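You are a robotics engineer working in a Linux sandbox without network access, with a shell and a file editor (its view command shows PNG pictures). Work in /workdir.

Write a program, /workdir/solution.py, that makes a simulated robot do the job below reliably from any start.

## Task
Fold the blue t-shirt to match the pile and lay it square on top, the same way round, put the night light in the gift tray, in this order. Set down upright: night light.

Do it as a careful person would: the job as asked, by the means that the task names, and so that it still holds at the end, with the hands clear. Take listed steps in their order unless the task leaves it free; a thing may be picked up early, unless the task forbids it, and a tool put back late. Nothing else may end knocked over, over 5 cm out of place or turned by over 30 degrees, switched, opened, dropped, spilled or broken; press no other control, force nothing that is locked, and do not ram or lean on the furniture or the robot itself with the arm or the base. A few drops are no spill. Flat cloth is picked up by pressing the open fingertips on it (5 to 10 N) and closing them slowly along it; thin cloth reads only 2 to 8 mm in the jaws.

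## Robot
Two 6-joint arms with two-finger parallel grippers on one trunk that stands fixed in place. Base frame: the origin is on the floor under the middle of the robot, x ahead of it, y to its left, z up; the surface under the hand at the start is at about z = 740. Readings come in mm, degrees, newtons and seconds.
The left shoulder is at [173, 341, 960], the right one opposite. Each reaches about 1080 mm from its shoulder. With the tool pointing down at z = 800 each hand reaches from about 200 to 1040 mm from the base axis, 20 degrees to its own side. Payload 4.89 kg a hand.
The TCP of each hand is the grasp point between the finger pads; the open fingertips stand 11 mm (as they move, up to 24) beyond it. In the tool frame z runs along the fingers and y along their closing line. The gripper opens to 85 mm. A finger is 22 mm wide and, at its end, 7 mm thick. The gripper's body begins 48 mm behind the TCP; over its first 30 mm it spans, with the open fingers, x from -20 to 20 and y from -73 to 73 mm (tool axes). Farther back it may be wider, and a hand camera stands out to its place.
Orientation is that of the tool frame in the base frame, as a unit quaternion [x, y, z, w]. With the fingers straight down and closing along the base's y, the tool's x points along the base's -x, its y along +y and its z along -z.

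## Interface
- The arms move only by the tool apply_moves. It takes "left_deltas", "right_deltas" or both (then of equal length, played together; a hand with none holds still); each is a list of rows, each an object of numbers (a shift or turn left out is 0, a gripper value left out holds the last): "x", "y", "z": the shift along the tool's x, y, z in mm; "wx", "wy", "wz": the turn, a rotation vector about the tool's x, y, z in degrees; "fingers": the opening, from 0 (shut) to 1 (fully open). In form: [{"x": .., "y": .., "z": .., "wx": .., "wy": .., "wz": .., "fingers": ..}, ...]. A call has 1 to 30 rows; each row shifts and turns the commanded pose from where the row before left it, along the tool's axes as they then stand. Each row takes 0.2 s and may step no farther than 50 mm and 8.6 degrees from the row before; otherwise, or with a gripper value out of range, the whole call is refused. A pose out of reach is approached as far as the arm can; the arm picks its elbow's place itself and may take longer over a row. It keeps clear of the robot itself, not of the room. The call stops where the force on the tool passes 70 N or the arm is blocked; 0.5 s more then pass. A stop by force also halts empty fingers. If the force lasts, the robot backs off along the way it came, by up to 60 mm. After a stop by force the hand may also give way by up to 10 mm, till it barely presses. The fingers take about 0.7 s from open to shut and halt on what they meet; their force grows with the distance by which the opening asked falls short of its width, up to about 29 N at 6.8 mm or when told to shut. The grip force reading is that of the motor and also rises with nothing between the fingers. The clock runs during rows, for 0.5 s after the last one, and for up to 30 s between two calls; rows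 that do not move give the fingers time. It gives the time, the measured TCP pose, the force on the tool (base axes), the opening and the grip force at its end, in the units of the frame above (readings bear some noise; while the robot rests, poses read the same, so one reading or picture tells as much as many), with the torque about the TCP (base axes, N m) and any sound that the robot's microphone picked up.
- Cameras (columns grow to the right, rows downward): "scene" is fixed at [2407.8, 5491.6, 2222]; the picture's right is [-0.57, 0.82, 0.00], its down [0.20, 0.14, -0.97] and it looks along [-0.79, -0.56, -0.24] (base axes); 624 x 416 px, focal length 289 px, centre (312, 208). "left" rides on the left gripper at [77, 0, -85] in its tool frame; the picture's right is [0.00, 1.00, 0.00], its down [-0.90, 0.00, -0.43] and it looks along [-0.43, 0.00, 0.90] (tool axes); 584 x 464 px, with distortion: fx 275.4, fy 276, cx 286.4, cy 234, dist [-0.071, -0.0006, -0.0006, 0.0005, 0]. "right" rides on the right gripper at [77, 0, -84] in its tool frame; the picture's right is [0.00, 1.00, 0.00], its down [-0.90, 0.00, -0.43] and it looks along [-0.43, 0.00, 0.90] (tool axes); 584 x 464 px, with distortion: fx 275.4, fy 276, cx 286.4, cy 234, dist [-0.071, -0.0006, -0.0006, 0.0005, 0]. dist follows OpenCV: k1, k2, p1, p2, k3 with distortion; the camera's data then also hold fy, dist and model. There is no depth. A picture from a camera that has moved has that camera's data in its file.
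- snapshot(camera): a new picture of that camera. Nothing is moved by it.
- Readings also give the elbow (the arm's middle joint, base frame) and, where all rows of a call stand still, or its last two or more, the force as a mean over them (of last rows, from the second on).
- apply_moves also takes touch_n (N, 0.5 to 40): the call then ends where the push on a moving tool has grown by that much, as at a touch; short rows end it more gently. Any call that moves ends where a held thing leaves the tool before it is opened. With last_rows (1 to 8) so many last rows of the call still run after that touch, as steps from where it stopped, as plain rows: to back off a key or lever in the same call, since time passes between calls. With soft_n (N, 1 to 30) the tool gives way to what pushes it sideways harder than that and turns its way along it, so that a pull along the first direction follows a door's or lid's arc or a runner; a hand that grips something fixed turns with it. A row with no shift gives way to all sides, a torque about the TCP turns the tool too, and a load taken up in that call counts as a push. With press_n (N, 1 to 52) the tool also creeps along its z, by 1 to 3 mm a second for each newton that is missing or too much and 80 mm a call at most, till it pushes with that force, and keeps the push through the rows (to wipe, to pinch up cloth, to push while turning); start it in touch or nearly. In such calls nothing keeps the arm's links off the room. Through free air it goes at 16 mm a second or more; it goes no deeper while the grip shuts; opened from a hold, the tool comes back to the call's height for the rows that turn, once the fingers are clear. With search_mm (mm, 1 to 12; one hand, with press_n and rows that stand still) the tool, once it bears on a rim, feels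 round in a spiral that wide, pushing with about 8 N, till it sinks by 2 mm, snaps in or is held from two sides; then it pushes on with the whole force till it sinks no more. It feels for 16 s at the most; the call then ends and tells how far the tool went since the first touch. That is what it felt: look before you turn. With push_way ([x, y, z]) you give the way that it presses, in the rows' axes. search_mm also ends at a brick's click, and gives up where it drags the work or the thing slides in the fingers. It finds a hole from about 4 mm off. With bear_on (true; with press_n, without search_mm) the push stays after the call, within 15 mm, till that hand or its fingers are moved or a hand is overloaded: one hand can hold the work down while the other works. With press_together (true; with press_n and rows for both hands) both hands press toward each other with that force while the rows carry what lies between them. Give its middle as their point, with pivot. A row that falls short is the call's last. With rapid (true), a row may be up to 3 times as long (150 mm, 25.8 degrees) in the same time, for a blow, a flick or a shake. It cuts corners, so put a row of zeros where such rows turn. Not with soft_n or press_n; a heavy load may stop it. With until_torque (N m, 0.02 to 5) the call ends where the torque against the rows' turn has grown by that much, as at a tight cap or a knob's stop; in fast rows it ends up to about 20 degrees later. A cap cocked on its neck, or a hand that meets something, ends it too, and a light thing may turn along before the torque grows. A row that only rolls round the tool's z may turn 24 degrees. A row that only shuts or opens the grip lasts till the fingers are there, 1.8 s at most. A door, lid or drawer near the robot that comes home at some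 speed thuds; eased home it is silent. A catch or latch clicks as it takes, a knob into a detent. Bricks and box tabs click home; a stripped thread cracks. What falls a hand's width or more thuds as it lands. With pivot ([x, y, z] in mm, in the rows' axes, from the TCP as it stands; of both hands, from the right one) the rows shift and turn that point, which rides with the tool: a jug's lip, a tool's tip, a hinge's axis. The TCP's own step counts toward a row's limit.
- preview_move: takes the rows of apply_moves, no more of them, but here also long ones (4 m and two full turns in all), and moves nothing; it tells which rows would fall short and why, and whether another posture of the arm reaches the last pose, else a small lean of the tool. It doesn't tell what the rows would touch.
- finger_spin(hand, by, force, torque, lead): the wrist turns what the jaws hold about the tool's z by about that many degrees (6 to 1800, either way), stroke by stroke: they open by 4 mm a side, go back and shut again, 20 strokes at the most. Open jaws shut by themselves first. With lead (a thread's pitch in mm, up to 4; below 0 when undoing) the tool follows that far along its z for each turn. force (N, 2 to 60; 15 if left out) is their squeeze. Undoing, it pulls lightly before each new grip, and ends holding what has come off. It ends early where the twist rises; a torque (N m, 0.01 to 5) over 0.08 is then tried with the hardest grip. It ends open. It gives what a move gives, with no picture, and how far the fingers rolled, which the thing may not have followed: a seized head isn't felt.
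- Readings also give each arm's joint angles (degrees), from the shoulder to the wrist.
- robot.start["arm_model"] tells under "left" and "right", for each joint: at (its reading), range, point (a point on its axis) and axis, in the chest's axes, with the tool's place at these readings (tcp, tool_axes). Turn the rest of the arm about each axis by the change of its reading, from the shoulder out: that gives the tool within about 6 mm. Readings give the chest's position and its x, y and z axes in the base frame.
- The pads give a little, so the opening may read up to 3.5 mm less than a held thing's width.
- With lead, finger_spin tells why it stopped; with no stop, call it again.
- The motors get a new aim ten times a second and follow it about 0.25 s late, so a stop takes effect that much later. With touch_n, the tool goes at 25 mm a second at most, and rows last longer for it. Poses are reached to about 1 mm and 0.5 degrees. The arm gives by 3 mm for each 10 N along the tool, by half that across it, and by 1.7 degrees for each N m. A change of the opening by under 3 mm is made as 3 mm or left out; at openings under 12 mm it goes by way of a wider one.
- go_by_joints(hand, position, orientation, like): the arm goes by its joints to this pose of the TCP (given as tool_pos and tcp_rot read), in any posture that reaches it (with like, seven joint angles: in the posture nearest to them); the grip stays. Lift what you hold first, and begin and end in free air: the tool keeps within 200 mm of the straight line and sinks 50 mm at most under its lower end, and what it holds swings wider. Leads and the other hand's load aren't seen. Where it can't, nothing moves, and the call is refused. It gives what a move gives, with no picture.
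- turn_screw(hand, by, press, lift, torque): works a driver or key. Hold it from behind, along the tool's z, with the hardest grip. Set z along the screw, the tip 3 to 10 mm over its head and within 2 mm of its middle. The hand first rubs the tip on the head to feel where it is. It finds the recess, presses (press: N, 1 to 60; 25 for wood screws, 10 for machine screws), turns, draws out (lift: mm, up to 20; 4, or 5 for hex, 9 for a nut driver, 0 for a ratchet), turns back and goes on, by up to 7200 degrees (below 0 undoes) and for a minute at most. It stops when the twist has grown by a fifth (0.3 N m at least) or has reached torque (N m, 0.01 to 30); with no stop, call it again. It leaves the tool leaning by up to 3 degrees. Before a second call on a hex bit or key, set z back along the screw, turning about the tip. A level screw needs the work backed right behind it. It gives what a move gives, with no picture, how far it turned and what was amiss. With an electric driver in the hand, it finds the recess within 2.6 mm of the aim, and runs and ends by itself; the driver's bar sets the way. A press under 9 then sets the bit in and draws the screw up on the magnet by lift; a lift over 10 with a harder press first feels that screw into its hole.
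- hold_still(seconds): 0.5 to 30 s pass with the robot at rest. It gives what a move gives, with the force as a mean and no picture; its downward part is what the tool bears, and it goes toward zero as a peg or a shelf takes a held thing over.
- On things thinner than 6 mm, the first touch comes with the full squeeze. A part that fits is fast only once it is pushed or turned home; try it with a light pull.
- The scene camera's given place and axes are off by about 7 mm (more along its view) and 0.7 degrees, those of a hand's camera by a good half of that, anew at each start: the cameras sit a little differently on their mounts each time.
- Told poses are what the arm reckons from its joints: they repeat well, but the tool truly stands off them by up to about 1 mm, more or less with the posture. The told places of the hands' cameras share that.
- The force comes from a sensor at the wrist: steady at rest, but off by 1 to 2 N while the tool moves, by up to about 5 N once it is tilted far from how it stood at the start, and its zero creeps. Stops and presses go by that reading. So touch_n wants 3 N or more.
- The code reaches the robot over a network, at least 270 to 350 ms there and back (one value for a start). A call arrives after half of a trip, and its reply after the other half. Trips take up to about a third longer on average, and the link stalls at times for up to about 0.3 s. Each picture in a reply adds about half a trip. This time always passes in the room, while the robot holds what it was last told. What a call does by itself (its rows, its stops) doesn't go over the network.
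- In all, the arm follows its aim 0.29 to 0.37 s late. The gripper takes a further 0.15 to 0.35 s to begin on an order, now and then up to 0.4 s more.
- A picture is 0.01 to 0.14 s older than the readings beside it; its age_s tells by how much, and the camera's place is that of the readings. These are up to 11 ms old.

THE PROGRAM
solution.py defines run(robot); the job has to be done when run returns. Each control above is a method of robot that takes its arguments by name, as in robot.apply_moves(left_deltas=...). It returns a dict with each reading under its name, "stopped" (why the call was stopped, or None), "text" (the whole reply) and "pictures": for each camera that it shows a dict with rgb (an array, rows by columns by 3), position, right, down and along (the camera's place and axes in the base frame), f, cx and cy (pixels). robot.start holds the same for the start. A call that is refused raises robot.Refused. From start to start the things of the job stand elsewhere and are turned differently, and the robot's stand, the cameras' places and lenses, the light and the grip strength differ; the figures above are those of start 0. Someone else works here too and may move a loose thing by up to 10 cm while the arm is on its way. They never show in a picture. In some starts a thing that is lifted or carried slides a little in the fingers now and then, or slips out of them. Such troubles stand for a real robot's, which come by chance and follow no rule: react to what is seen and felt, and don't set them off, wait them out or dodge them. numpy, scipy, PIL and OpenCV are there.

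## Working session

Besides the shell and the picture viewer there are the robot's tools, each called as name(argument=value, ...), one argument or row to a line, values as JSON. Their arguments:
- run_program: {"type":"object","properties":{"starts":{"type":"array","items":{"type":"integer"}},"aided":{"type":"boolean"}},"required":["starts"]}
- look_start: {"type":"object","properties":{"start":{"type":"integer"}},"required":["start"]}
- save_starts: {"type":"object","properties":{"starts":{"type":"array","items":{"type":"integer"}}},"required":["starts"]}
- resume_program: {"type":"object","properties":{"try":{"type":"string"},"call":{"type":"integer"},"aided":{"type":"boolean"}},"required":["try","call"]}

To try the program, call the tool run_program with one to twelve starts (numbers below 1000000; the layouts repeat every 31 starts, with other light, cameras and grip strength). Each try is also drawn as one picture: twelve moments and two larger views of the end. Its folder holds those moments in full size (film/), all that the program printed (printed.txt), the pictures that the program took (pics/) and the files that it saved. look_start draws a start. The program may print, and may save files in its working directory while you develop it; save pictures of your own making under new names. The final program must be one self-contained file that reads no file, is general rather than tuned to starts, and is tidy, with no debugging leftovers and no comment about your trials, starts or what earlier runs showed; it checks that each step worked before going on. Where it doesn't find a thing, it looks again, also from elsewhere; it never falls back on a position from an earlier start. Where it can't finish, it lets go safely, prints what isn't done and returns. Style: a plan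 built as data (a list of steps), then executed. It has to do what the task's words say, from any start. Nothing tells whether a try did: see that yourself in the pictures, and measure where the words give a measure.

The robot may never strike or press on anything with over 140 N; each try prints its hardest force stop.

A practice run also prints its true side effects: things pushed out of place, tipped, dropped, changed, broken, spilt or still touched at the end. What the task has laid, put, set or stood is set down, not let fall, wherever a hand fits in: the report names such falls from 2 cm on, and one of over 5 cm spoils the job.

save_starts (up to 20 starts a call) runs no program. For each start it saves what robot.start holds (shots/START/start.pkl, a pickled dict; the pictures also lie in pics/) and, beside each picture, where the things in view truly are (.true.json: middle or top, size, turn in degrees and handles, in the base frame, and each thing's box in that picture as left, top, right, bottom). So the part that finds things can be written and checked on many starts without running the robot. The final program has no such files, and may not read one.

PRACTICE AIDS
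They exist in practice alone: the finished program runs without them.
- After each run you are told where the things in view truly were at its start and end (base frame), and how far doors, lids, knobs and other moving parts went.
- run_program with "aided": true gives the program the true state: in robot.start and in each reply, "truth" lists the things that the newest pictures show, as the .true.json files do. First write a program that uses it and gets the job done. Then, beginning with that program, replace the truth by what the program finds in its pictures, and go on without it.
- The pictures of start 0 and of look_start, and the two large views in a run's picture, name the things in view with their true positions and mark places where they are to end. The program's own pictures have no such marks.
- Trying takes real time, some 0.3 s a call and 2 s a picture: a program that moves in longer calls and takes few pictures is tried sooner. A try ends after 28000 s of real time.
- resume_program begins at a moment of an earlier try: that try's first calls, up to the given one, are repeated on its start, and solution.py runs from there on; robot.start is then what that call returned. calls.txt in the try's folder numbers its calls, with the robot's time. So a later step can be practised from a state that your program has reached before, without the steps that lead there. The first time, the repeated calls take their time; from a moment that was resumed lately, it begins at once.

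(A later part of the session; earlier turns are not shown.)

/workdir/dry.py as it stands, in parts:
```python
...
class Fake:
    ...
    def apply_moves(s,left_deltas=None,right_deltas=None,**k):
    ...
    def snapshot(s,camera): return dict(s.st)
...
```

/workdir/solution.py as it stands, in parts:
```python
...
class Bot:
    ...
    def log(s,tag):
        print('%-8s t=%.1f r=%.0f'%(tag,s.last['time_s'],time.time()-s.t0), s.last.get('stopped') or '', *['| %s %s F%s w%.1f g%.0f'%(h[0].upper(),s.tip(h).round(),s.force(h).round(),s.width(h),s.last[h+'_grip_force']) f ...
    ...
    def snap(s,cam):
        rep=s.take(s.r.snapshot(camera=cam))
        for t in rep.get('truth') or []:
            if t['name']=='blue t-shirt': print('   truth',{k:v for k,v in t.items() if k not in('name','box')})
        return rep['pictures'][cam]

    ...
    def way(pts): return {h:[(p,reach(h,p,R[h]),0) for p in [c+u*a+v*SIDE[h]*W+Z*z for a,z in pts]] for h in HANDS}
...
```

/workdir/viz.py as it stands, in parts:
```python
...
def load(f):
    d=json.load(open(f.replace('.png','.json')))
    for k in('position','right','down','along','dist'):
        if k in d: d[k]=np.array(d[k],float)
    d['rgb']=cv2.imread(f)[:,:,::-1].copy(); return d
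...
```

View /workdir/tmp/m1.png

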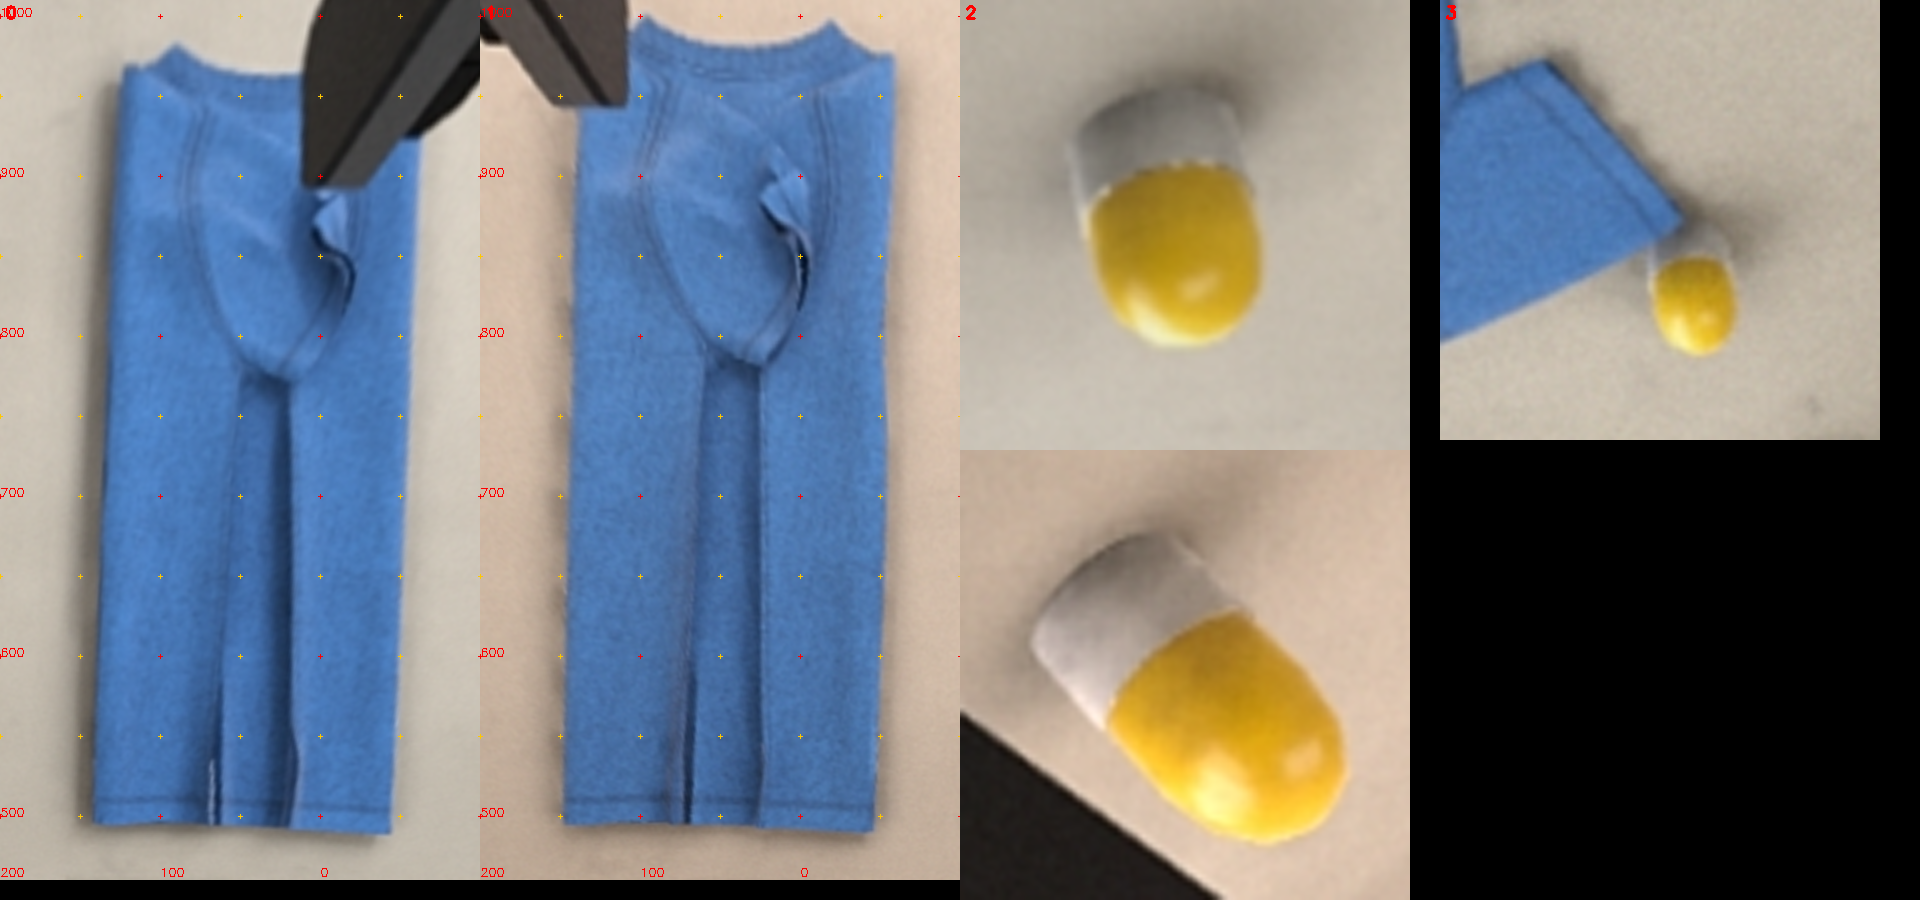

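```bash
mkdir -p /workdir/src; cd /workdir/src; cat > a_base.py <<'E'
"""Fold the t-shirt onto its pile, then stand the night light in the gift tray.

Lengths are in mm, angles in degrees, places in the base frame. A hand's place is that of its shut
fingertips. Everything is measured with the two hand cameras.
"""
from dataclasses import dataclass

import cv2
import numpy as np
from scipy.optimize import least_squares
from scipy.spatial import cKDTree
from scipy.spatial.transform import Rotation

HANDS = ("left", "right")
SIDE = {"left": 1, "right": -1}
OTHER = {"left": "right", "right": "left"}
UP = np.array([0.0, 0.0, 1.0])


class Trouble(Exception):
    """A step did not go as it should."""


class Slip(Trouble):
    """A hand lost what it held."""


# ---------------------------------------------------------------- geometry

def unit(vector):
    return vector / np.linalg.norm(vector)


def heading(vector):
    return np.degrees(np.arctan2(vector[1], vector[0]))


def toward(angle):
    return np.array([np.cos(np.radians(angle)), np.sin(np.radians(angle)), 0.0])


def wrap(angle, period=360.0):
    return (angle + period / 2) % period - period / 2


def at_height(point, z):
    return np.array([point[0], point[1], z])


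def apart(a, b):
    """Distance on the table."""
    return np.hypot(a[0] - b[0], a[1] - b[1])


def pointing_down(yaw):
    """Tool orientation with the fingers down, closing across the direction yaw."""
    return Rotation.from_euler("z", yaw, degrees=True) * Rotation.from_quat([0, 1, 0, 0])


def leaned(rotation, lean, direction):
    """The orientation with the fingertips swung toward a direction."""
    return Rotation.from_rotvec(toward(direction - 90) * lean, degrees=True) * rotation


@dataclass
class Frame:
    """Axes on the table: u along the heading, v to its left."""
    origin: np.ndarray
    heading: float

    @property
    def u(self):
        return toward(self.heading)

    @property
    def v(self):
        return toward(self.heading + 90)

    def point(self, u, v, up=0.0):
        return self.origin + u * self.u + v * self.v + up * UP

    def local(self, points):
        offsets = np.asarray(points)[..., :2] - self.origin[:2]
        return np.stack([offsets @ self.u[:2], offsets @ self.v[:2]], axis=-1)


# ---------------------------------------------------------------- the arms

TIP = 23.0                      # TCP to shut fingertips
JAWS = 85.0
UPPER_ARM, FOREARM, WRIST_ASIDE, WRIST_LINK, WRIST_TO_TIP = 425.0, 392.0, 134.0, 100.0, 242.0 + TIP
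SHOULDER = {hand: np.array([60.0, 420.0 * SIDE[hand], 960.0]) for hand in HANDS}
EASY_STRETCH, FULL_STRETCH = 790.0, 810.0
LEANS = np.arange(0.0, 76.0)
PARKED = {hand: (np.array([480.0, 430.0 * SIDE[hand], 1020.0]), pointing_down(0)) for hand in HANDS}


def wrist(hand, tip, along):
    """The three wrist joints for a tool (or several) that points along the given way."""
    third = tip - along * WRIST_TO_TIP
    x, y = (third - SHOULDER[hand]).T[:2]
    bearing = np.arctan2(y, x) + SIDE[hand] * np.arcsin(WRIST_ASIDE / np.maximum(np.hypot(x, y), WRIST_ASIDE))
    ahead = np.stack([np.cos(bearing), np.sin(bearing), 0 * bearing], axis=-1)
    link = UP * np.sum(along * ahead, axis=-1, keepdims=True) - ahead * along[..., 2:]
    second = third - WRIST_LINK * link / np.linalg.norm(link, axis=-1, keepdims=True)
    return second + WRIST_ASIDE * SIDE[hand] * np.cross(UP, ahead), second, third


def stretch(hand, tip, along):
    """How far the arm has to stretch from its shoulder to its wrist."""
    return np.linalg.norm(wrist(hand, tip, along)[0] - SHOULDER[hand], axis=-1)


def least_lean(hand, tip, rotation, direction):
    """The least lean toward a direction that brings a place within easy reach, and the stretch then."""
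    swings = Rotation.from_rotvec(np.outer(LEANS, toward(direction - 90)), degrees=True)
    stretches = stretch(hand, tip, swings.apply(rotation.apply(UP)))
    best = np.argmin(np.maximum(stretches, EASY_STRETCH))
    return LEANS[best], stretches[best]


def within_reach(hand, tip, rotation, direction=None):
    direction = heading(tip - SHOULDER[hand]) if direction is None else direction
    return leaned(rotation, least_lean(hand, tip, rotation, direction)[0], direction)


def reachable(hand, tip, rotation, limit=FULL_STRETCH):
    return least_lean(hand, tip, rotation, heading(tip - SHOULDER[hand]))[1] <= limit


def arm_balls(hand, tip, rotation):
    """Centres and radii of balls that cover forearm, wrist, gripper and camera."""
    x, y, z = rotation.as_matrix().T
    first, second, third = wrist(hand, tip, z)
    span = np.linalg.norm(first - SHOULDER[hand])
    line = (first - SHOULDER[hand]) / span
    foot = min((span ** 2 + UPPER_ARM ** 2 - FOREARM ** 2) / (2 * span), UPPER_ARM)
    elbow = SHOULDER[hand] + line * foot + unit(UP - line * line[2]) * np.sqrt(UPPER_ARM ** 2 - foot ** 2)
    parts = [(elbow, first, 48), (first, second, 46), (second, third, 46), (third - 20 * z, tip - 110 * z, 46),
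             (tip - 80 * z - 50 * y, tip - 80 * z + 50 * y, 24), (tip - 10 * z, tip - 60 * z, 26),
             (tip - 115 * z, tip - 115 * z + 80 * x, 28)]
    return np.concatenate([np.linspace(a, b, 9) for a, b, _ in parts]), np.repeat([r for _, _, r in parts], 9)


def gap_between_arms(poses):
    (left, left_radii), (right, right_radii) = (arm_balls(hand, *poses[hand]) for hand in HANDS)
    return np.min(np.linalg.norm(left[:, None] - right, axis=2) - left_radii[:, None] - right_radii)


def blend(start, end, share):
    turn = (start[1].inv() * end[1]).as_rotvec()
    return start[0] + (end[0] - start[0]) * share, start[1] * Rotation.from_rotvec(turn * share)


def divide(start, end, step, turn):
    """Even steps that take the hands in end there together."""
    count = max(max(np.linalg.norm(end[hand][0] - start[hand][0]) / step,
                    np.degrees((start[hand][1].inv() * end[hand][1]).magnitude()) / turn) for hand in end)
    count = max(int(np.ceil(count - 1e-6)), 1)
    return [{hand: blend(start[hand], end[hand], (k + 1) / count) for hand in end} for k in range(count)]


def row_between(start, end):
    shift = end[0] - end[1].apply(UP * TIP) - start[0] + start[1].apply(UP * TIP)
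    values = [*start[1].inv().apply(shift), *(start[1].inv() * end[1]).as_rotvec(degrees=True)]
    return dict(zip(("x", "y", "z", "wx", "wy", "wz"), map(float, values)))


class Arms:
    """Moves the hands through fingertip poses, within reach and clear of each other."""

    def __init__(self, robot):
        self.robot = robot
        self.readings = dict(robot.start)
        self.pressed_in = dict.fromkeys(HANDS, 0.0)
        self.holding = set()

    def pose(self, hand):
        rotation = Rotation.from_quat(self.readings[hand + "_tcp_rot"])
        return np.array(self.readings[hand + "_tool_pos"]) + rotation.apply(UP * TIP), rotation

    def width(self, hand):
        return self.readings[hand + "_grip_width"]

    def play(self, rows, **options):
        """Plays rows ({hand: rows}); tells why they were stopped, if they were."""
        for first in range(0, len(next(iter(rows.values()))), 30):
            part = {hand + "_deltas": own[first:first + 30] for hand, own in rows.items()}
            try:
                reply = self.robot.apply_moves(**part, **options)
            except self.robot.Refused as refusal:
                raise Trouble(f"a move was refused: {refusal}") from refusal
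            self.readings.update(reply)
            trace(self, rows, options)  #DEV
            if reply["stopped"]:
                return reply["stopped"]
        return None

    def route(self, ways, step):
        """The rows for ways ({hand: poses}) and the poses in which they end."""
        poses = {hand: self.pose(hand) for hand in HANDS}
        poses = {hand: (tip - UP * self.pressed_in[hand], rotation) for hand, (tip, rotation) in poses.items()}
        aims, rows = dict(poses), {hand: [] for hand in ways}
        for goals in zip(*ways.values()):
            for aims in divide(aims, dict(zip(ways, goals)), step, 7.5):
                leaning = {hand: (tip, within_reach(hand, tip, rotation)) for hand, (tip, rotation) in aims.items()}
                for following in divide(poses, leaning, step + 1, 8.4):
                    for hand, (tip, rotation) in following.items():
                        if stretch(hand, tip, rotation.apply(UP)) > FULL_STRETCH:
                            raise Trouble(f"the way is out of the {hand} hand's reach")
                        rows[hand].append(row_between(poses[hand], (tip, rotation)))
                    before = gap_between_arms(poses)
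                    poses.update(following)
                    if gap_between_arms(poses) < min(15, before):
                        raise Trouble("the arms would meet")
        return rows, poses

    def move(self, ways, step=45.0, opening=None, **options):
        """Takes the hands along ways ({hand: poses}). With touch_n, tells whether a touch ended the move."""
        rows, ends = self.route(ways, step)
        for hand in ways:
            self.pressed_in[hand] = 0.0
            if opening is not None:
                rows[hand][0]["fingers"] = opening / JAWS
        stopped = self.play(rows, **options)
        lost = {hand for hand in self.holding if self.width(hand) < 0.7}
        if lost:
            self.holding -= lost
            raise Slip(f"the {' and '.join(sorted(lost))} hand lost its hold")
        if stopped and "touch_n" in options:
            return True
        if stopped:
            raise Trouble(stopped)
        if any(np.linalg.norm(self.pose(hand)[0] - ends[hand][0]) > 12 for hand in ways):
            raise Trouble("a hand fell short of its aim")
        return False

    def set_jaws(self, hands, opening):
        if opening > 0:
            self.holding -= set(hands)
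        self.play({hand: [{"fingers": opening / JAWS}] for hand in hands})

    def press(self, rows, force):
        """Plays rows while the fingertips press on what is under them."""
        stopped = self.play(rows, press_n=force)
        self.pressed_in.update(dict.fromkeys(rows, 0.3 * force))
        if stopped:
            raise Trouble(stopped)

    def rise(self, hands, z):
        """Lifts the hands straight up to a height, unless they are higher."""
        poses = {hand: self.pose(hand) for hand in hands}
        low = {hand: [(at_height(tip, z), rotation)] for hand, (tip, rotation) in poses.items() if tip[2] < z - 5}
        if low:
            self.move(low)

    def park(self, hands=HANDS):
        away = {hand: [PARKED[hand]] for hand in hands
                if np.linalg.norm(self.pose(hand)[0] - PARKED[hand][0]) > 10}
        if away:
            self.move(away, opening=JAWS)

E
cat > b_vision.py <<'E'

# ---------------------------------------------------------------- pictures

CAMERA_ON_TOOL = np.array([77.0, 0.0, -85.0 - TIP])
CLEAR_SIGHT = np.array([-0.18, 0.0, 0.984])     # middle of the view beside the fingers, in tool axes
CELL = 1.5
CHART_X, CHART_Y = np.arange(250.0, 1250.0, CELL), np.arange(-900.0, 900.0, CELL)


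def blueness(rgb):
    red, _, blue = np.moveaxis(rgb, -1, 0)
    return (blue - red) / (rgb.sum(axis=-1) + 30) / 0.15


def redness(rgb):
    red, green, blue = np.moveaxis(rgb, -1, 0)
    return (red - green - np.abs(green - blue)) / (rgb.sum(axis=-1) + 30) / 0.16


def yellowness(rgb):
    red, green, blue = np.moveaxis(rgb, -1, 0)
    return (np.minimum(red, green) - blue) / (rgb.sum(axis=-1) + 30) / 0.19


class View:
    """A hand camera's picture. mount is the camera's turn and shift from its told place."""

    def __init__(self, hand, picture, mount):
        self.hand, self.mount = hand, mount
        self.rgb = cv2.GaussianBlur(np.asarray(picture["rgb"], np.float32), (0, 0), 0.7)
        self.told_place = np.array(picture["position"], float)
        self.told_axes = np.array([picture[axis] for axis in ("right", "down", "along")], float).T
        self.lens = np.array([[picture["f"], 0, picture["cx"]],
                              [0, picture.get("fy", picture["f"]), picture["cy"]], [0, 0, 1]])
        self.distortion = np.array(picture.get("dist", np.zeros(5)), float)
        self.clear = self._not_behind_fingers()

    def _not_behind_fingers(self):
        brightness = self.rgb.max(axis=2)
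        hidden = (brightness < 0.55 * np.percentile(brightness, 80)) & (blueness(self.rgb) < 1)
        hidden[:int(self.lens[1, 2]) + 15] = False
        hidden = cv2.morphologyEx(hidden.astype(np.uint8), cv2.MORPH_OPEN, np.ones((5, 5), np.uint8))
        return 1.0 - cv2.dilate(hidden, np.ones((9, 9), np.uint8)).astype(np.float32)

    def pose(self, mount=None):
        mount = self.mount if mount is None else mount
        return (self.told_place + self.told_axes @ mount[3:],
                self.told_axes @ Rotation.from_rotvec(mount[:3], degrees=True).as_matrix())

    def rays_to(self, points):
        """Rays to points, in the camera's axes."""
        place, axes = self.pose()
        return (points - place) @ axes

    def rays_at(self, pixels):
        flat = cv2.undistortPoints(np.reshape(pixels, (-1, 1, 2)).astype(float), self.lens, self.distortion)
        return np.c_[flat.reshape(-1, 2), np.ones(len(flat))]

    def land(self, rays, z, mount=None):
        """Where rays meet the level z."""
        place, axes = self.pose(mount)
        ways = rays @ axes.T
        return place + ways * (z - place[2]) / ways[:, 2:]

    def sample(self, image, points):
        """An image's values at a grid of points; zero outside the picture."""
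        x, y, depth = np.moveaxis(self.rays_to(points), -1, 0)
        x, y = x / np.maximum(depth, 1), y / np.maximum(depth, 1)
        k1, k2, p1, p2, k3 = self.distortion
        r2 = x * x + y * y
        gain = 1 + r2 * (k1 + r2 * (k2 + r2 * k3))
        columns = self.lens[0, 2] + self.lens[0, 0] * (x * gain + 2 * p1 * x * y + p2 * (r2 + 2 * x * x))
        rows = self.lens[1, 2] + self.lens[1, 1] * (y * gain + 2 * p2 * x * y + p1 * (r2 + 2 * y * y))
        columns = np.where((depth > 1) & (r2 < 3.5), columns, -9)
        return cv2.remap(image, columns.astype(np.float32), rows.astype(np.float32), cv2.INTER_LINEAR)


@dataclass
class Patch:
    """A patch of one colour, as seen from above."""
    outline: np.ndarray
    visible: np.ndarray         # for each point of the outline: is it a true edge, not that of the view?
    middle: np.ndarray
    area: float

    @property
    def whole(self):
        return self.visible.mean() > 0.97

    def distance(self, point):
        """From the patch to a point; negative inside."""
        outline = self.outline[:, :2].astype(np.float32)
        return -cv2.pointPolygonTest(outline, (float(point[0]), float(point[1])), True)


def patches(views, colour, z, areas):
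    """The patches of a colour that views show on the level z, of an area between two bounds."""
    grid = np.stack(np.broadcast_arrays(CHART_X[None], CHART_Y[:, None], z), axis=-1)
    votes, count = np.zeros(grid.shape[:2]), np.zeros(grid.shape[:2])
    for view in views:
        seen = view.sample(view.clear, grid) > 0.99
        votes += seen * np.clip(view.sample(colour(view.rgb), grid), 0, 2)
        count += seen
    unseen = cv2.dilate((count == 0).astype(np.uint8), np.ones((7, 7), np.uint8))
    mask = cv2.morphologyEx((votes > count).astype(np.uint8), cv2.MORPH_OPEN, np.ones((3, 3), np.uint8))
    found = []
    for contour in cv2.findContours(mask, cv2.RETR_EXTERNAL, cv2.CHAIN_APPROX_NONE)[0]:
        moments = cv2.moments(contour)
        if areas[0] < moments["m00"] * CELL ** 2 < areas[1]:
            columns, rows = contour[:, 0].T
            middle = grid[0, 0] + np.array([moments["m10"], moments["m01"], 0]) / moments["m00"] * CELL
            found.append(Patch(grid[rows, columns], unseen[rows, columns] == 0, middle, moments["m00"] * CELL ** 2))
    return found


def nearest(found, point, within):
    return min((patch for patch in found if apart(patch.middle, point) < within),
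               key=lambda patch: apart(patch.middle, point), default=None)


def fit_mounts(edges, z):
    """The cameras' mounts and the level on which all views of one flat outline agree.

    edges lists (view, rays to the outline, the outline's normals). Gives the mounts, the level and
    the share of the outline that agrees.
    """
    spread = np.array([0.5] * 3 + [4.0] * 3 + [0.5] * 3 + [4.0] * 3 + [4.0])

    def landed(guess):
        mounts = dict(zip(HANDS, (guess[:6], guess[6:12])))
        return [view.land(rays, z + guess[12], mounts[view.hand])[:, :2] for view, rays, _ in edges]

    def misfits(guess):
        points = landed(guess)
        across = [np.sum((points[a][own] - points[b][their]) * edges[b][2][their], axis=1)
                  for a, b, own, their in pairs]
        return np.concatenate(across + [guess / spread])

    guess = np.zeros(13)
    for radius in (35, 20, 10, 5, 4):
        points, pairs, agreeing = landed(guess), [], [np.zeros(len(rays), bool) for _, rays, _ in edges]
        for b, tree in enumerate(map(cKDTree, points)):
            for a in set(range(len(edges))) - {b}:
                distance, their = tree.query(points[a])
                own = (distance < radius) & (np.sum(edges[a][2] * edges[b][2][their], axis=1) > 0.9)
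                pairs.append((a, b, own, their[own]))
                agreeing[a] |= own
        guess = least_squares(misfits, guess, loss="soft_l1", f_scale=1.5, x_scale=spread, max_nfev=8).x
    return dict(zip(HANDS, (guess[:6], guess[6:12]))), z + guess[12], min(own.mean() for own in agreeing)


def edge_of(view, patch):
    """Rays to a patch's visible edge, and the edge's normals."""
    tangents = np.roll(patch.outline, 5, axis=0) - np.roll(patch.outline, -5, axis=0)
    normals = np.cross(tangents, UP)[:, :2] / (np.linalg.norm(tangents, axis=1, keepdims=True) + 1e-9)
    return view, view.rays_to(patch.outline[patch.visible][::3]), normals[patch.visible][::3]


def level_of(views, middle, levels):
    """The level on which two views of the print on a folded shirt agree best."""
    def agreement(z):
        span = np.arange(-70.0, 70.0, CELL)
        grid = np.stack(np.broadcast_arrays(middle[0] + span[None], middle[1] + span[:, None], z), axis=-1)
        first, second = (view.sample(view.rgb[..., 0].copy(), grid).ravel() for view in views)
        return np.corrcoef(first, second)[0, 1]
    return max(levels, key=agreement)


def border(points, axis, sign, start, end):
    """The outermost line of an outline (local points) on one side of an axis, between start and end across it."""
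    across = points[:, 1 - axis]
    bands = np.linspace(start, end, max(int((end - start) / 10), 1) + 1)
    extremes = [np.max(sign * points[(across >= low) & (across <= high), axis], initial=-np.inf)
                for low, high in zip(bands, bands[1:])]
    if not np.isfinite(np.median(extremes)):
        raise Trouble("the cloth has not the shape it should have")
    return sign * np.median(extremes)


@dataclass
class Box:
    """A rectangle round a patch."""
    frame: Frame
    length: float
    width: float


def box_round(patch, rough_heading):
    """The tightest rectangle round a patch, its u axis the one nearest to rough_heading."""
    angle = cv2.minAreaRect(patch.outline[:, :2].astype(np.float32))[2]
    frame = Frame(patch.middle, rough_heading + wrap(angle - rough_heading, 90))
    points = frame.local(patch.outline)
    low, high = points.min(axis=0), points.max(axis=0)
    return Box(Frame(frame.point(*(low + high) / 2), frame.heading), *(high - low))


def mirror_line(patch):
    """The heading of the line through a patch's middle about which it is most nearly symmetric."""
    tree = cKDTree(patch.outline[:, :2])

    def misfit(angle):
        frame = Frame(patch.middle, angle)
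        points = patch.outline[::6]
        mirrored = points - 2 * frame.local(points)[:, 1:] * frame.v
        return np.minimum(tree.query(mirrored[:, :2])[0], 20).mean()

    rough = min(np.arange(-90.0, 90.0, 2.0), key=misfit)
    return min(rough + np.arange(-2.0, 2.0, 0.1), key=misfit)


def collar_end(view, box):
    """+1 or -1: the end of a folded shirt's u axis at which the collar's ribs show."""
    def ribs(sign):
        u, v = np.meshgrid(sign * (box.length / 2 - np.arange(28.0, 80.0, CELL)), np.arange(-65.0, 65.0, CELL))
        shade = np.log(view.sample(view.rgb[..., 2].copy(), box.frame.point(u[..., None], v[..., None])) + 1)
        return np.std(cv2.GaussianBlur(shade, (0, 0), 2) - cv2.GaussianBlur(shade, (0, 0), 6))
    trace_text(f"ribs {ribs(1):.4f} {ribs(-1):.4f}")  #DEV
    return max((1, -1), key=ribs)

E
cat > c_job.py <<'E'

# ---------------------------------------------------------------- the job

FLAT_AREAS, FOLDED_AREAS = (80e3, 300e3), (25e3, 80e3)
SURVEYS = [(560.0, 240.0, 1180.0), (640.0, 380.0, 1150.0), (480.0, 160.0, 1220.0)]


@dataclass
class Shirt:
    """The open shirt. Its frame has the origin in the middle of the hem and heads for the collar."""
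    frame: Frame
    length: float
    half_width: float


class Job:
    """What is known of the table, and the means to look at it."""

    def __init__(self, robot):
        self.robot = robot
        self.arms = Arms(robot)
        self.mounts = {hand: np.zeros(6) for hand in HANDS}
        self.table = 740.0
        self.shirt = self.pile = self.pack = self.light = self.tray = None

    def photo(self, hand):
        return View(hand, self.robot.snapshot(camera=hand)["pictures"][hand], self.mounts[hand])

    def overviews(self):
        """Pairs of pictures of the whole table, from one place after another."""
        for x, y, z in SURVEYS:
            self.arms.rise(HANDS, self.table + 150)
            self.arms.move({hand: [(np.array([x, y * SIDE[hand], z]), pointing_down(0))] for hand in HANDS},
                           opening=JAWS)
            yield [self.photo(hand) for hand in HANDS]

    def look(self, hand, target, distance, yaw=0.0, slant=0.0):
        """A picture of a place, from as nearly above it as the hand can get (at least slant from that)."""
        for slant in np.arange(slant, 55.0, 2.0):
            sight = Rotation.from_rotvec(toward(heading(target - SHOULDER[hand]) - 90) * slant, degrees=True).apply(-UP)
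            rotation = Rotation.align_vectors(sight, pointing_down(yaw).apply(CLEAR_SIGHT))[0] * pointing_down(yaw)
            tip = target - sight * distance - rotation.apply(CAMERA_ON_TOOL)
            if stretch(hand, tip, rotation.apply(UP)) < EASY_STRETCH - 10:
                break
        self.arms.rise(HANDS, self.table + 150)
        self.arms.park([OTHER[hand]])
        self.arms.move({hand: [(tip, rotation)]}, opening=JAWS)
        return self.photo(hand)

    def find(self, what, colour, place, areas, distance, yaw=0.0, hand=None):
        """The whole patch of a thing near a place (whose z is its level), and the view that shows it."""
        hand = hand or ("left" if place[1] > 0 else "right")
        for farther, turn in ((1.0, 0), (1.15, 0), (1.3, 30), (1.3, -30)):
            view = self.look(hand, place, distance * farther, -SIDE[hand] * (yaw + turn))
            patch = nearest(patches([view], colour, place[2], areas), place, 250)
            if patch and patch.whole:
                return patch, view
            if patch:
                place = patch.middle
        raise Trouble(f"the {what} is not to be seen")


def survey(job):
    """Finds shirt and pile, and learns from several views of the flat shirt how the cameras sit."""
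    for views in job.overviews():
        shirts = patches(views, blueness, job.table + 3, FLAT_AREAS)
        piles = [patch for patch in patches(views, blueness, job.table + 30, FOLDED_AREAS) if patch.whole]
        if shirts and piles:
            break
    else:
        raise Trouble("the shirt or its pile is not to be seen")
    middle = max(shirts, key=lambda patch: patch.area).middle
    pile = min(piles, key=lambda patch: apart(patch.middle, middle)).middle
    for hand in HANDS:
        views += [job.look(hand, middle, distance, -SIDE[hand] * yaw) for yaw, distance in ((70, 480), (150, 380))]
    seen = [(view, nearest(patches([view], blueness, middle[2], (40e3, 300e3)), middle, 200)) for view in views]
    mounts, level, agreeing = fit_mounts([edge_of(view, patch) for view, patch in seen if patch], middle[2])
    trace_text(f"mounts {mounts} level {level:.1f} agreeing {agreeing:.2f}")  #DEV
    if agreeing < 0.6:
        raise Trouble("the views of the shirt do not agree")
    job.mounts, job.table = mounts, level - 3
    job.shirt = measure_open_shirt(job, at_height(middle, level))
    job.pile = measure_pile(job, pile)


def measure_open_shirt(job, place):
    patch, _ = job.find("shirt", blueness, place, FLAT_AREAS, 640)
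    frame = Frame(at_height(patch.middle, job.table), mirror_line(patch))
    points = frame.local(patch.outline)
    if points[np.argmax(points[:, 1]), 0] < 0:
        frame, points = Frame(frame.origin, frame.heading + 180), -points
    hem = border(points, 0, -1, -100, 100)
    left, right = (border(points, 1, side, hem + 30, hem + 200) for side in (1, -1))
    return Shirt(Frame(frame.point(hem, (left + right) / 2), frame.heading), points[:, 0].max() - hem, (left - right) / 2)


def measure_pile(job, place):
    """The box round the pile's top, heading for the collar."""
    hand = "left" if place[1] > 0 else "right"
    aside = job.look(hand, place, 380, slant=30)
    patch, above = job.find("pile", blueness, place, FOLDED_AREAS, 380, hand=hand)
    top = level_of([aside, above], patch.middle, job.table + np.arange(10.0, 130.0))
    box = box_round(nearest(patches([above], blueness, top - 8, FOLDED_AREAS), patch.middle, 100) or patch, 0)
    box = box if box.length > box.width else Box(Frame(box.frame.origin, box.frame.heading + 90), box.width, box.length)
    facing = box.frame.heading + (0 if collar_end(above, box) > 0 else 180)
    return Box(Frame(at_height(box.frame.origin, top), wrap(facing)), box.length, box.width)

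E
cat > t_survey.py <<'E'
def run(robot):
    job=Job(robot); survey(job)
    print(job.shirt); print(job.pile)
E
cat > dev.py <<'E'

import time as _time, inspect as _inspect
_T0=_time.time()
np.set_printoptions(precision=1,suppress=True,linewidth=200)
def trace_text(t): print('  ',t,flush=True)
def trace(arms,rows,options):
    r=arms.readings
    who=[f.function for f in _inspect.stack()[2:6] if f.function not in('move','press','run')][:2]
    print('%6.1f r%4.0f %-22s'%(r['time_s'],_time.time()-_T0,'<'.join(who)),*['| %s %s F%s w%.1f g%.0f'%(h[0].upper(),arms.pose(h)[0].round(),np.round(r[h+'_ft_force']),arms.width(h),r[h+'_grip_force']) for h in rows],options or '',r['stopped'] or '',flush=True)
E
cd ..; cat src/a_base.py src/b_vision.py src/c_job.py src/dev.py src/t_survey.py > solution.py; python3 -c "import solution"
```

```text
(no output)
```

run_program(
  starts=[3,5,11,12],
)

```text
start 3: the program ran to its end; ended at 45 s after 21 calls; force stops 0; side effects: none; picture: runs/011_start3/film.png
truly, at the start (base frame, mm): blue t-shirt middle [750.0, 48.0, 742.0], its own corners (two of the hem, then the upper outer ends) [[482.0, -121.0, 742.0], [500.0, 243.0, 742.0], [890.0, 316.0, 743.0], [863.0, -232.0, 743.0]], the middle of its top edge [974.0, 37.0, 742.0], 100% lying open; night light middle [707.0, 368.0, 768.0], turned 87.0 degrees; works tray top [910.0, -342.0, 744.0], turned -80.0 degrees; folded blue t-shirt middle [637.0, -393.0, 771.0], turned -101.0 degrees; folded blue t-shirt middle [633.0, -406.0, 750.0], turned -104.0 degrees
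truly, at the end (base frame, mm): blue t-shirt middle [750.0, 48.0, 742.0], its own corners (two of the hem, then the upper outer ends) [[482.0, -121.0, 742.0], [500.0, 243.0, 742.0], [890.0, 316.0, 743.0], [863.0, -232.0, 743.0]], the middle of its top edge [974.0, 37.0, 742.0], 100% lying open; night light middle [707.0, 368.0, 768.0], turned 87.0 degrees; works tray top [910.0, -342.0, 744.0], turned -80.0 degrees; folded blue t-shirt middle [637.0, -393.0, 771.0], turned -101.0 degrees; folded blue t-shirt middle [633.0, -406.0, 750.0], turned -104.0 degrees; gift tray middle [910.0, -342.0, 751.0], turned -80.0 degrees
   1.9 r   3 overviews<survey       | L [ 560.  240. 1179.] F[0. 0. 0.] w85.1 g0 | R [ 560. -240. 1180.] F[1. 0. 0.] w85.1 g0  
   6.1 r  10 park<look              | R [ 479. -430. 1020.] F[0. 1. 1.] w85.1 g0  
   9.1 r  13 look<survey            | L [ 720.   17. 1105.] F[ 0. -0.  0.] w85.1 g0  
  12.9 r  17 look<survey            | L [ 696.   17. 1003.] F[ 1. -0. -0.] w85.1 g0  
  18.5 r  25 park<look              | L [ 481.  430. 1021.] F[ 0. -0. -0.] w85.1 g0  
  22.0 r  27 look<survey            | R [ 693.   48. 1102.] F[ 0.  0. -0.] w85.1 g0  
  25.8 r  31 look<survey            | R [ 697.   74. 1003.] F[0. 0. 0.] w85.1 g0  
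   mounts {'left': array([ 0. ,  0.3, -0.4,  1.6, -4.1,  7. ]), 'right': array([ 0.5,  0.2,  0.2,  1.1, -8.3, 19.7])} level 734.5 agreeing 0.99
  33.0 r  39 park<look              | R [ 479. -430. 1020.] F[0. 0. 0.] w85.1 g0  
  36.0 r  41 look<find              | L [ 674.  115. 1247.] F[-0.  0.  0.] w85.1 g0  
  39.9 r  45 park<look              | L [ 480.  428. 1018.] F[ 1. -1.  0.] w85.1 g0  
  41.5 r  46 look<measure_pile      | R [ 557. -405. 1023.] F[ 0. -0.  0.] w85.1 g0  
  43.9 r  49 look<find              | R [ 696. -401. 1029.] F[0. 1. 1.] w85.1 g0  
   ribs 0.0325 0.0354
Shirt(frame=Frame(origin=array([495.1,  59.1, 731.5]), heading=np.float64(-2.899999999999999)), length=np.float64(490.818988697289), half_width=np.float64(179.19193276202066))
Box(frame=Frame(origin=array([ 634.3, -394.6,  775.5]), heading=169.11447143554688), length=np.float64(227.52334048772582), width=np.float64(205.03161533371252))

start 5: the program ran to its end; ended at 39 s after 19 calls; force stops 0; side effects: none; picture: runs/011_start5/film.png
truly, at the start (base frame, mm): blue t-shirt middle [811.0, -106.0, 742.0], its own corners (two of the hem, then the upper outer ends) [[543.0, -276.0, 742.0], [560.0, 88.0, 742.0], [950.0, 163.0, 743.0], [925.0, -386.0, 743.0]], the middle of its top edge [1035.0, -116.0, 742.0], 100% lying open; night light middle [704.0, 344.0, 768.0], turned 112.0 degrees; works tray top [915.0, -491.0, 744.0], turned -104.0 degrees; folded blue t-shirt middle [669.0, -496.0, 771.0], turned -85.0 degrees; folded blue t-shirt middle [671.0, -501.0, 750.0], turned -87.0 degrees; gift tray middle [915.0, -491.0, 751.0], turned -104.0 degrees
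truly, at the end (base frame, mm): blue t-shirt middle [811.0, -106.0, 742.0], its own corners (two of the hem, then the upper outer ends) [[543.0, -276.0, 742.0], [560.0, 88.0, 742.0], [950.0, 163.0, 743.0], [925.0, -386.0, 743.0]], the middle of its top edge [1035.0, -116.0, 742.0], 100% lying open; night light middle [704.0, 344.0, 768.0], turned 112.0 degrees; works tray top [915.0, -491.0, 744.0], turned -104.0 degrees; folded blue t-shirt middle [669.0, -496.0, 771.0], turned -85.0 degrees; folded blue t-shirt middle [671.0, -501.0, 750.0], turned -87.0 degrees; gift tray middle [915.0, -491.0, 751.0], turned -104.0 degrees
   2.1 r   2 overviews<survey       | L [ 560.  240. 1180.] F[0. 0. 0.] w85.3 g0 | R [ 560. -240. 1180.] F[-0.  0. -0.] w85.3 g0  
   6.2 r   9 park<look              | R [ 480. -430. 1020.] F[0. 0. 0.] w85.3 g0  
   9.2 r  12 look<survey            | L [ 716.  -85. 1097.] F[-0.  0.  1.] w85.3 g0  
  12.9 r  16 look<survey            | L [ 736. -123. 1001.] F[-1.  0.  0.] w85.3 g0  
  18.5 r  23 park<look              | L [ 480.  430. 1019.] F[ 0. -0.  0.] w85.3 g0  
  21.9 r  25 look<survey            | R [ 760.  -78. 1104.] F[ 0. -0. -0.] w85.3 g0  
  25.7 r  29 look<survey            | R [ 750.  -78. 1003.] F[ 0. -1. -0.] w85.3 g0  
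   mounts {'left': array([-0.4, -0.5, -0.1,  4.4,  1.6,  0.6]), 'right': array([-0.2,  0.6, -0. , -2.6, -8.5,  1.3])} level 741.4 agreeing 0.99
  32.8 r  38 look<find              | R [ 705. -169. 1252.] F[-0. -1.  0.] w85.3 g0  
  36.5 r  43 look<measure_pile      | R [ 588. -485. 1024.] F[-0. -2. -0.] w85.3 g0  
  38.8 r  45 look<find              | R [ 724. -503. 1030.] F[-0.  1. -0.] w85.3 g0  
   ribs 0.0313 0.0301
Shirt(frame=Frame(origin=array([553.4, -93.3, 738.4]), heading=np.float64(-2.699999999999999)), length=np.float64(488.82405465212406), half_width=np.float64(178.65514106103396))
Box(frame=Frame(origin=array([ 665.6, -497.4,  773.4]), heading=5.19442892074585), length=np.float64(232.76740309239997), width=np.float64(210.0881986897214))

start 11: the program ran to its end; ended at 41 s after 19 calls; force stops 0; side effects: none; picture: runs/011_start11/film.png
truly, at the start (base frame, mm): blue t-shirt middle [688.0, -4.0, 742.0], its own corners (two of the hem, then the upper outer ends) [[445.0, -208.0, 742.0], [414.0, 155.0, 742.0], [791.0, 280.0, 742.0], [838.0, -267.0, 742.0]], the middle of its top edge [911.0, 15.0, 742.0], 100% lying open; night light middle [731.0, 354.0, 768.0], turned 180.0 degrees; folded blue t-shirt middle [584.0, -461.0, 771.0], turned -92.0 degrees; folded blue t-shirt middle [581.0, -471.0, 750.0], turned -94.0 degrees; gift tray middle [865.0, -432.0, 751.0], turned -85.0 degrees
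truly, at the end (base frame, mm): blue t-shirt middle [688.0, -4.0, 742.0], its own corners (two of the hem, then the upper outer ends) [[445.0, -208.0, 742.0], [414.0, 155.0, 742.0], [791.0, 280.0, 742.0], [838.0, -267.0, 742.0]], the middle of its top edge [911.0, 15.0, 742.0], 100% lying open; night light middle [731.0, 354.0, 768.0], turned 180.0 degrees; works tray top [865.0, -432.0, 744.0], turned -85.0 degrees; folded blue t-shirt middle [584.0, -461.0, 771.0], turned -92.0 degrees; folded blue t-shirt middle [581.0, -471.0, 750.0], turned -94.0 degrees; gift tray middle [865.0, -432.0, 751.0], turned -85.0 degrees
   1.9 r   2 overviews<survey       | L [ 560.  240. 1180.] F[-0.  0.  0.] w85.2 g0 | R [ 560. -240. 1180.] F[-1.  0.  0.] w85.2 g0  
   6.0 r   9 park<look              | R [ 479. -430. 1020.] F[-0.  0.  0.] w85.2 g0  
   9.1 r  11 look<survey            | L [ 666.  -38. 1106.] F[-1.  0.  0.] w85.2 g0  
  12.9 r  15 look<survey            | L [ 629.  -35. 1002.] F[0. 0. 0.] w85.2 g0  
  18.4 r  21 park<look              | L [ 480.  430. 1021.] F[ 0. -0.  1.] w85.2 g0  
  22.0 r  24 look<survey            | R [ 666.   26. 1105.] F[-1.  0. -0.] w85.2 g0  
  25.8 r  27 look<survey            | R [ 629.   22. 1003.] F[-0.  1.  1.] w85.2 g0  
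   mounts {'left': array([-0.2, -0.6, -0.2,  3.3, -7.2, 11.7]), 'right': array([-0. ,  0.4,  0.1, -1.3, -2.2,  0.9])} level 740.6 agreeing 1.00
  32.9 r  35 look<find              | R [ 628.  -77. 1256.] F[-0.  1. -1.] w85.2 g0  
  36.9 r  40 look<measure_pile      | R [ 500. -454. 1024.] F[0. 1. 1.] w85.2 g0  
  40.1 r  44 look<find              | R [ 638. -463. 1032.] F[-1. -0. -0.] w85.2 g0  
   ribs 0.0315 0.0297
Shirt(frame=Frame(origin=array([430.5, -24.8, 737.6]), heading=np.float64(5.000000000000003)), length=np.float64(490.110180030742), half_width=np.float64(179.09997860469082))
Box(frame=Frame(origin=array([ 580.8, -462.7,  774.6]), heading=-1.1934967041015625), length=np.float64(231.41853665895587), width=np.float64(208.89217453104646))

start 12: the program ran to its end; ended at 42 s after 19 calls; force stops 0; side effects: none; picture: runs/011_start12/film.png
truly, at the start (base frame, mm): blue t-shirt middle [790.0, -120.0, 742.0], its own corners (two of the hem, then the upper outer ends) [[538.0, -312.0, 742.0], [523.0, 52.0, 742.0], [906.0, 160.0, 743.0], [928.0, -389.0, 743.0]], the middle of its top edge [1014.0, -111.0, 742.0], 100% lying open; works tray top [881.0, -533.0, 744.0], turned -71.0 degrees; folded blue t-shirt middle [615.0, -566.0, 771.0], turned -90.0 degrees; folded blue t-shirt middle [613.0, -575.0, 750.0], turned -92.0 degrees
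truly, at the end (base frame, mm): blue t-shirt middle [790.0, -120.0, 742.0], its own corners (two of the hem, then the upper outer ends) [[538.0, -312.0, 742.0], [523.0, 52.0, 742.0], [906.0, 160.0, 743.0], [928.0, -389.0, 743.0]], the middle of its top edge [1014.0, -111.0, 742.0], 100% lying open; works tray top [881.0, -533.0, 744.0], turned -71.0 degrees; folded blue t-shirt middle [615.0, -566.0, 771.0], turned -90.0 degrees; folded blue t-shirt middle [613.0, -575.0, 750.0], turned -92.0 degrees; gift tray middle [881.0, -533.0, 751.0], turned -71.0 degrees
   2.5 r   2 overviews<survey       | L [ 560.  239. 1180.] F[ 0.  0. -1.] w85.1 g0 | R [ 560. -240. 1180.] F[-0. -0. -0.] w85.1 g0  
   6.6 r   9 park<look              | R [ 480. -430. 1020.] F[-1.  0.  0.] w85.1 g0  
   9.8 r  11 look<survey            | L [ 701. -101. 1099.] F[ 0.  0. -2.] w85.1 g0  
  13.5 r  15 look<survey            | L [ 709. -135. 1002.] F[-0. -0. -2.] w85.1 g0  
  19.1 r  20 park<look              | L [ 480.  430. 1017.] F[-0. -0. -0.] w85.1 g0  
  23.0 r  23 look<survey            | R [ 744.  -84. 1106.] F[-1.  0. -0.] w85.1 g0  
  27.6 r  27 look<survey            | R [ 723.  -89. 1002.] F[ 0. -0.  1.] w85.1 g0  
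   mounts {'left': array([-0.4, -0.8, -0.4,  7. , -4.9, 10.7]), 'right': array([-0.2,  0.4,  0.3, -2.5, -4.6, 13.9])} level 725.1 agreeing 0.99
  34.8 r  36 look<find              | R [ 693. -173. 1239.] F[ 0.  0. -1.] w85.1 g0  
  38.6 r  40 look<measure_pile      | R [ 534. -535. 1024.] F[-1.  1.  1.] w85.1 g0  
  41.2 r  44 look<find              | R [ 667. -568. 1029.] F[-1.  1. -1.] w85.1 g0  
   ribs 0.0325 0.0471
Shirt(frame=Frame(origin=array([ 536.1, -127.6,  722.1]), heading=np.float64(2.400000000000002)), length=np.float64(492.1916783415881), half_width=np.float64(179.9363296386852))
Box(frame=Frame(origin=array([ 613. , -568.5,  774.1]), heading=-180.0), length=np.float64(222.0), width=np.float64(201.0))
```

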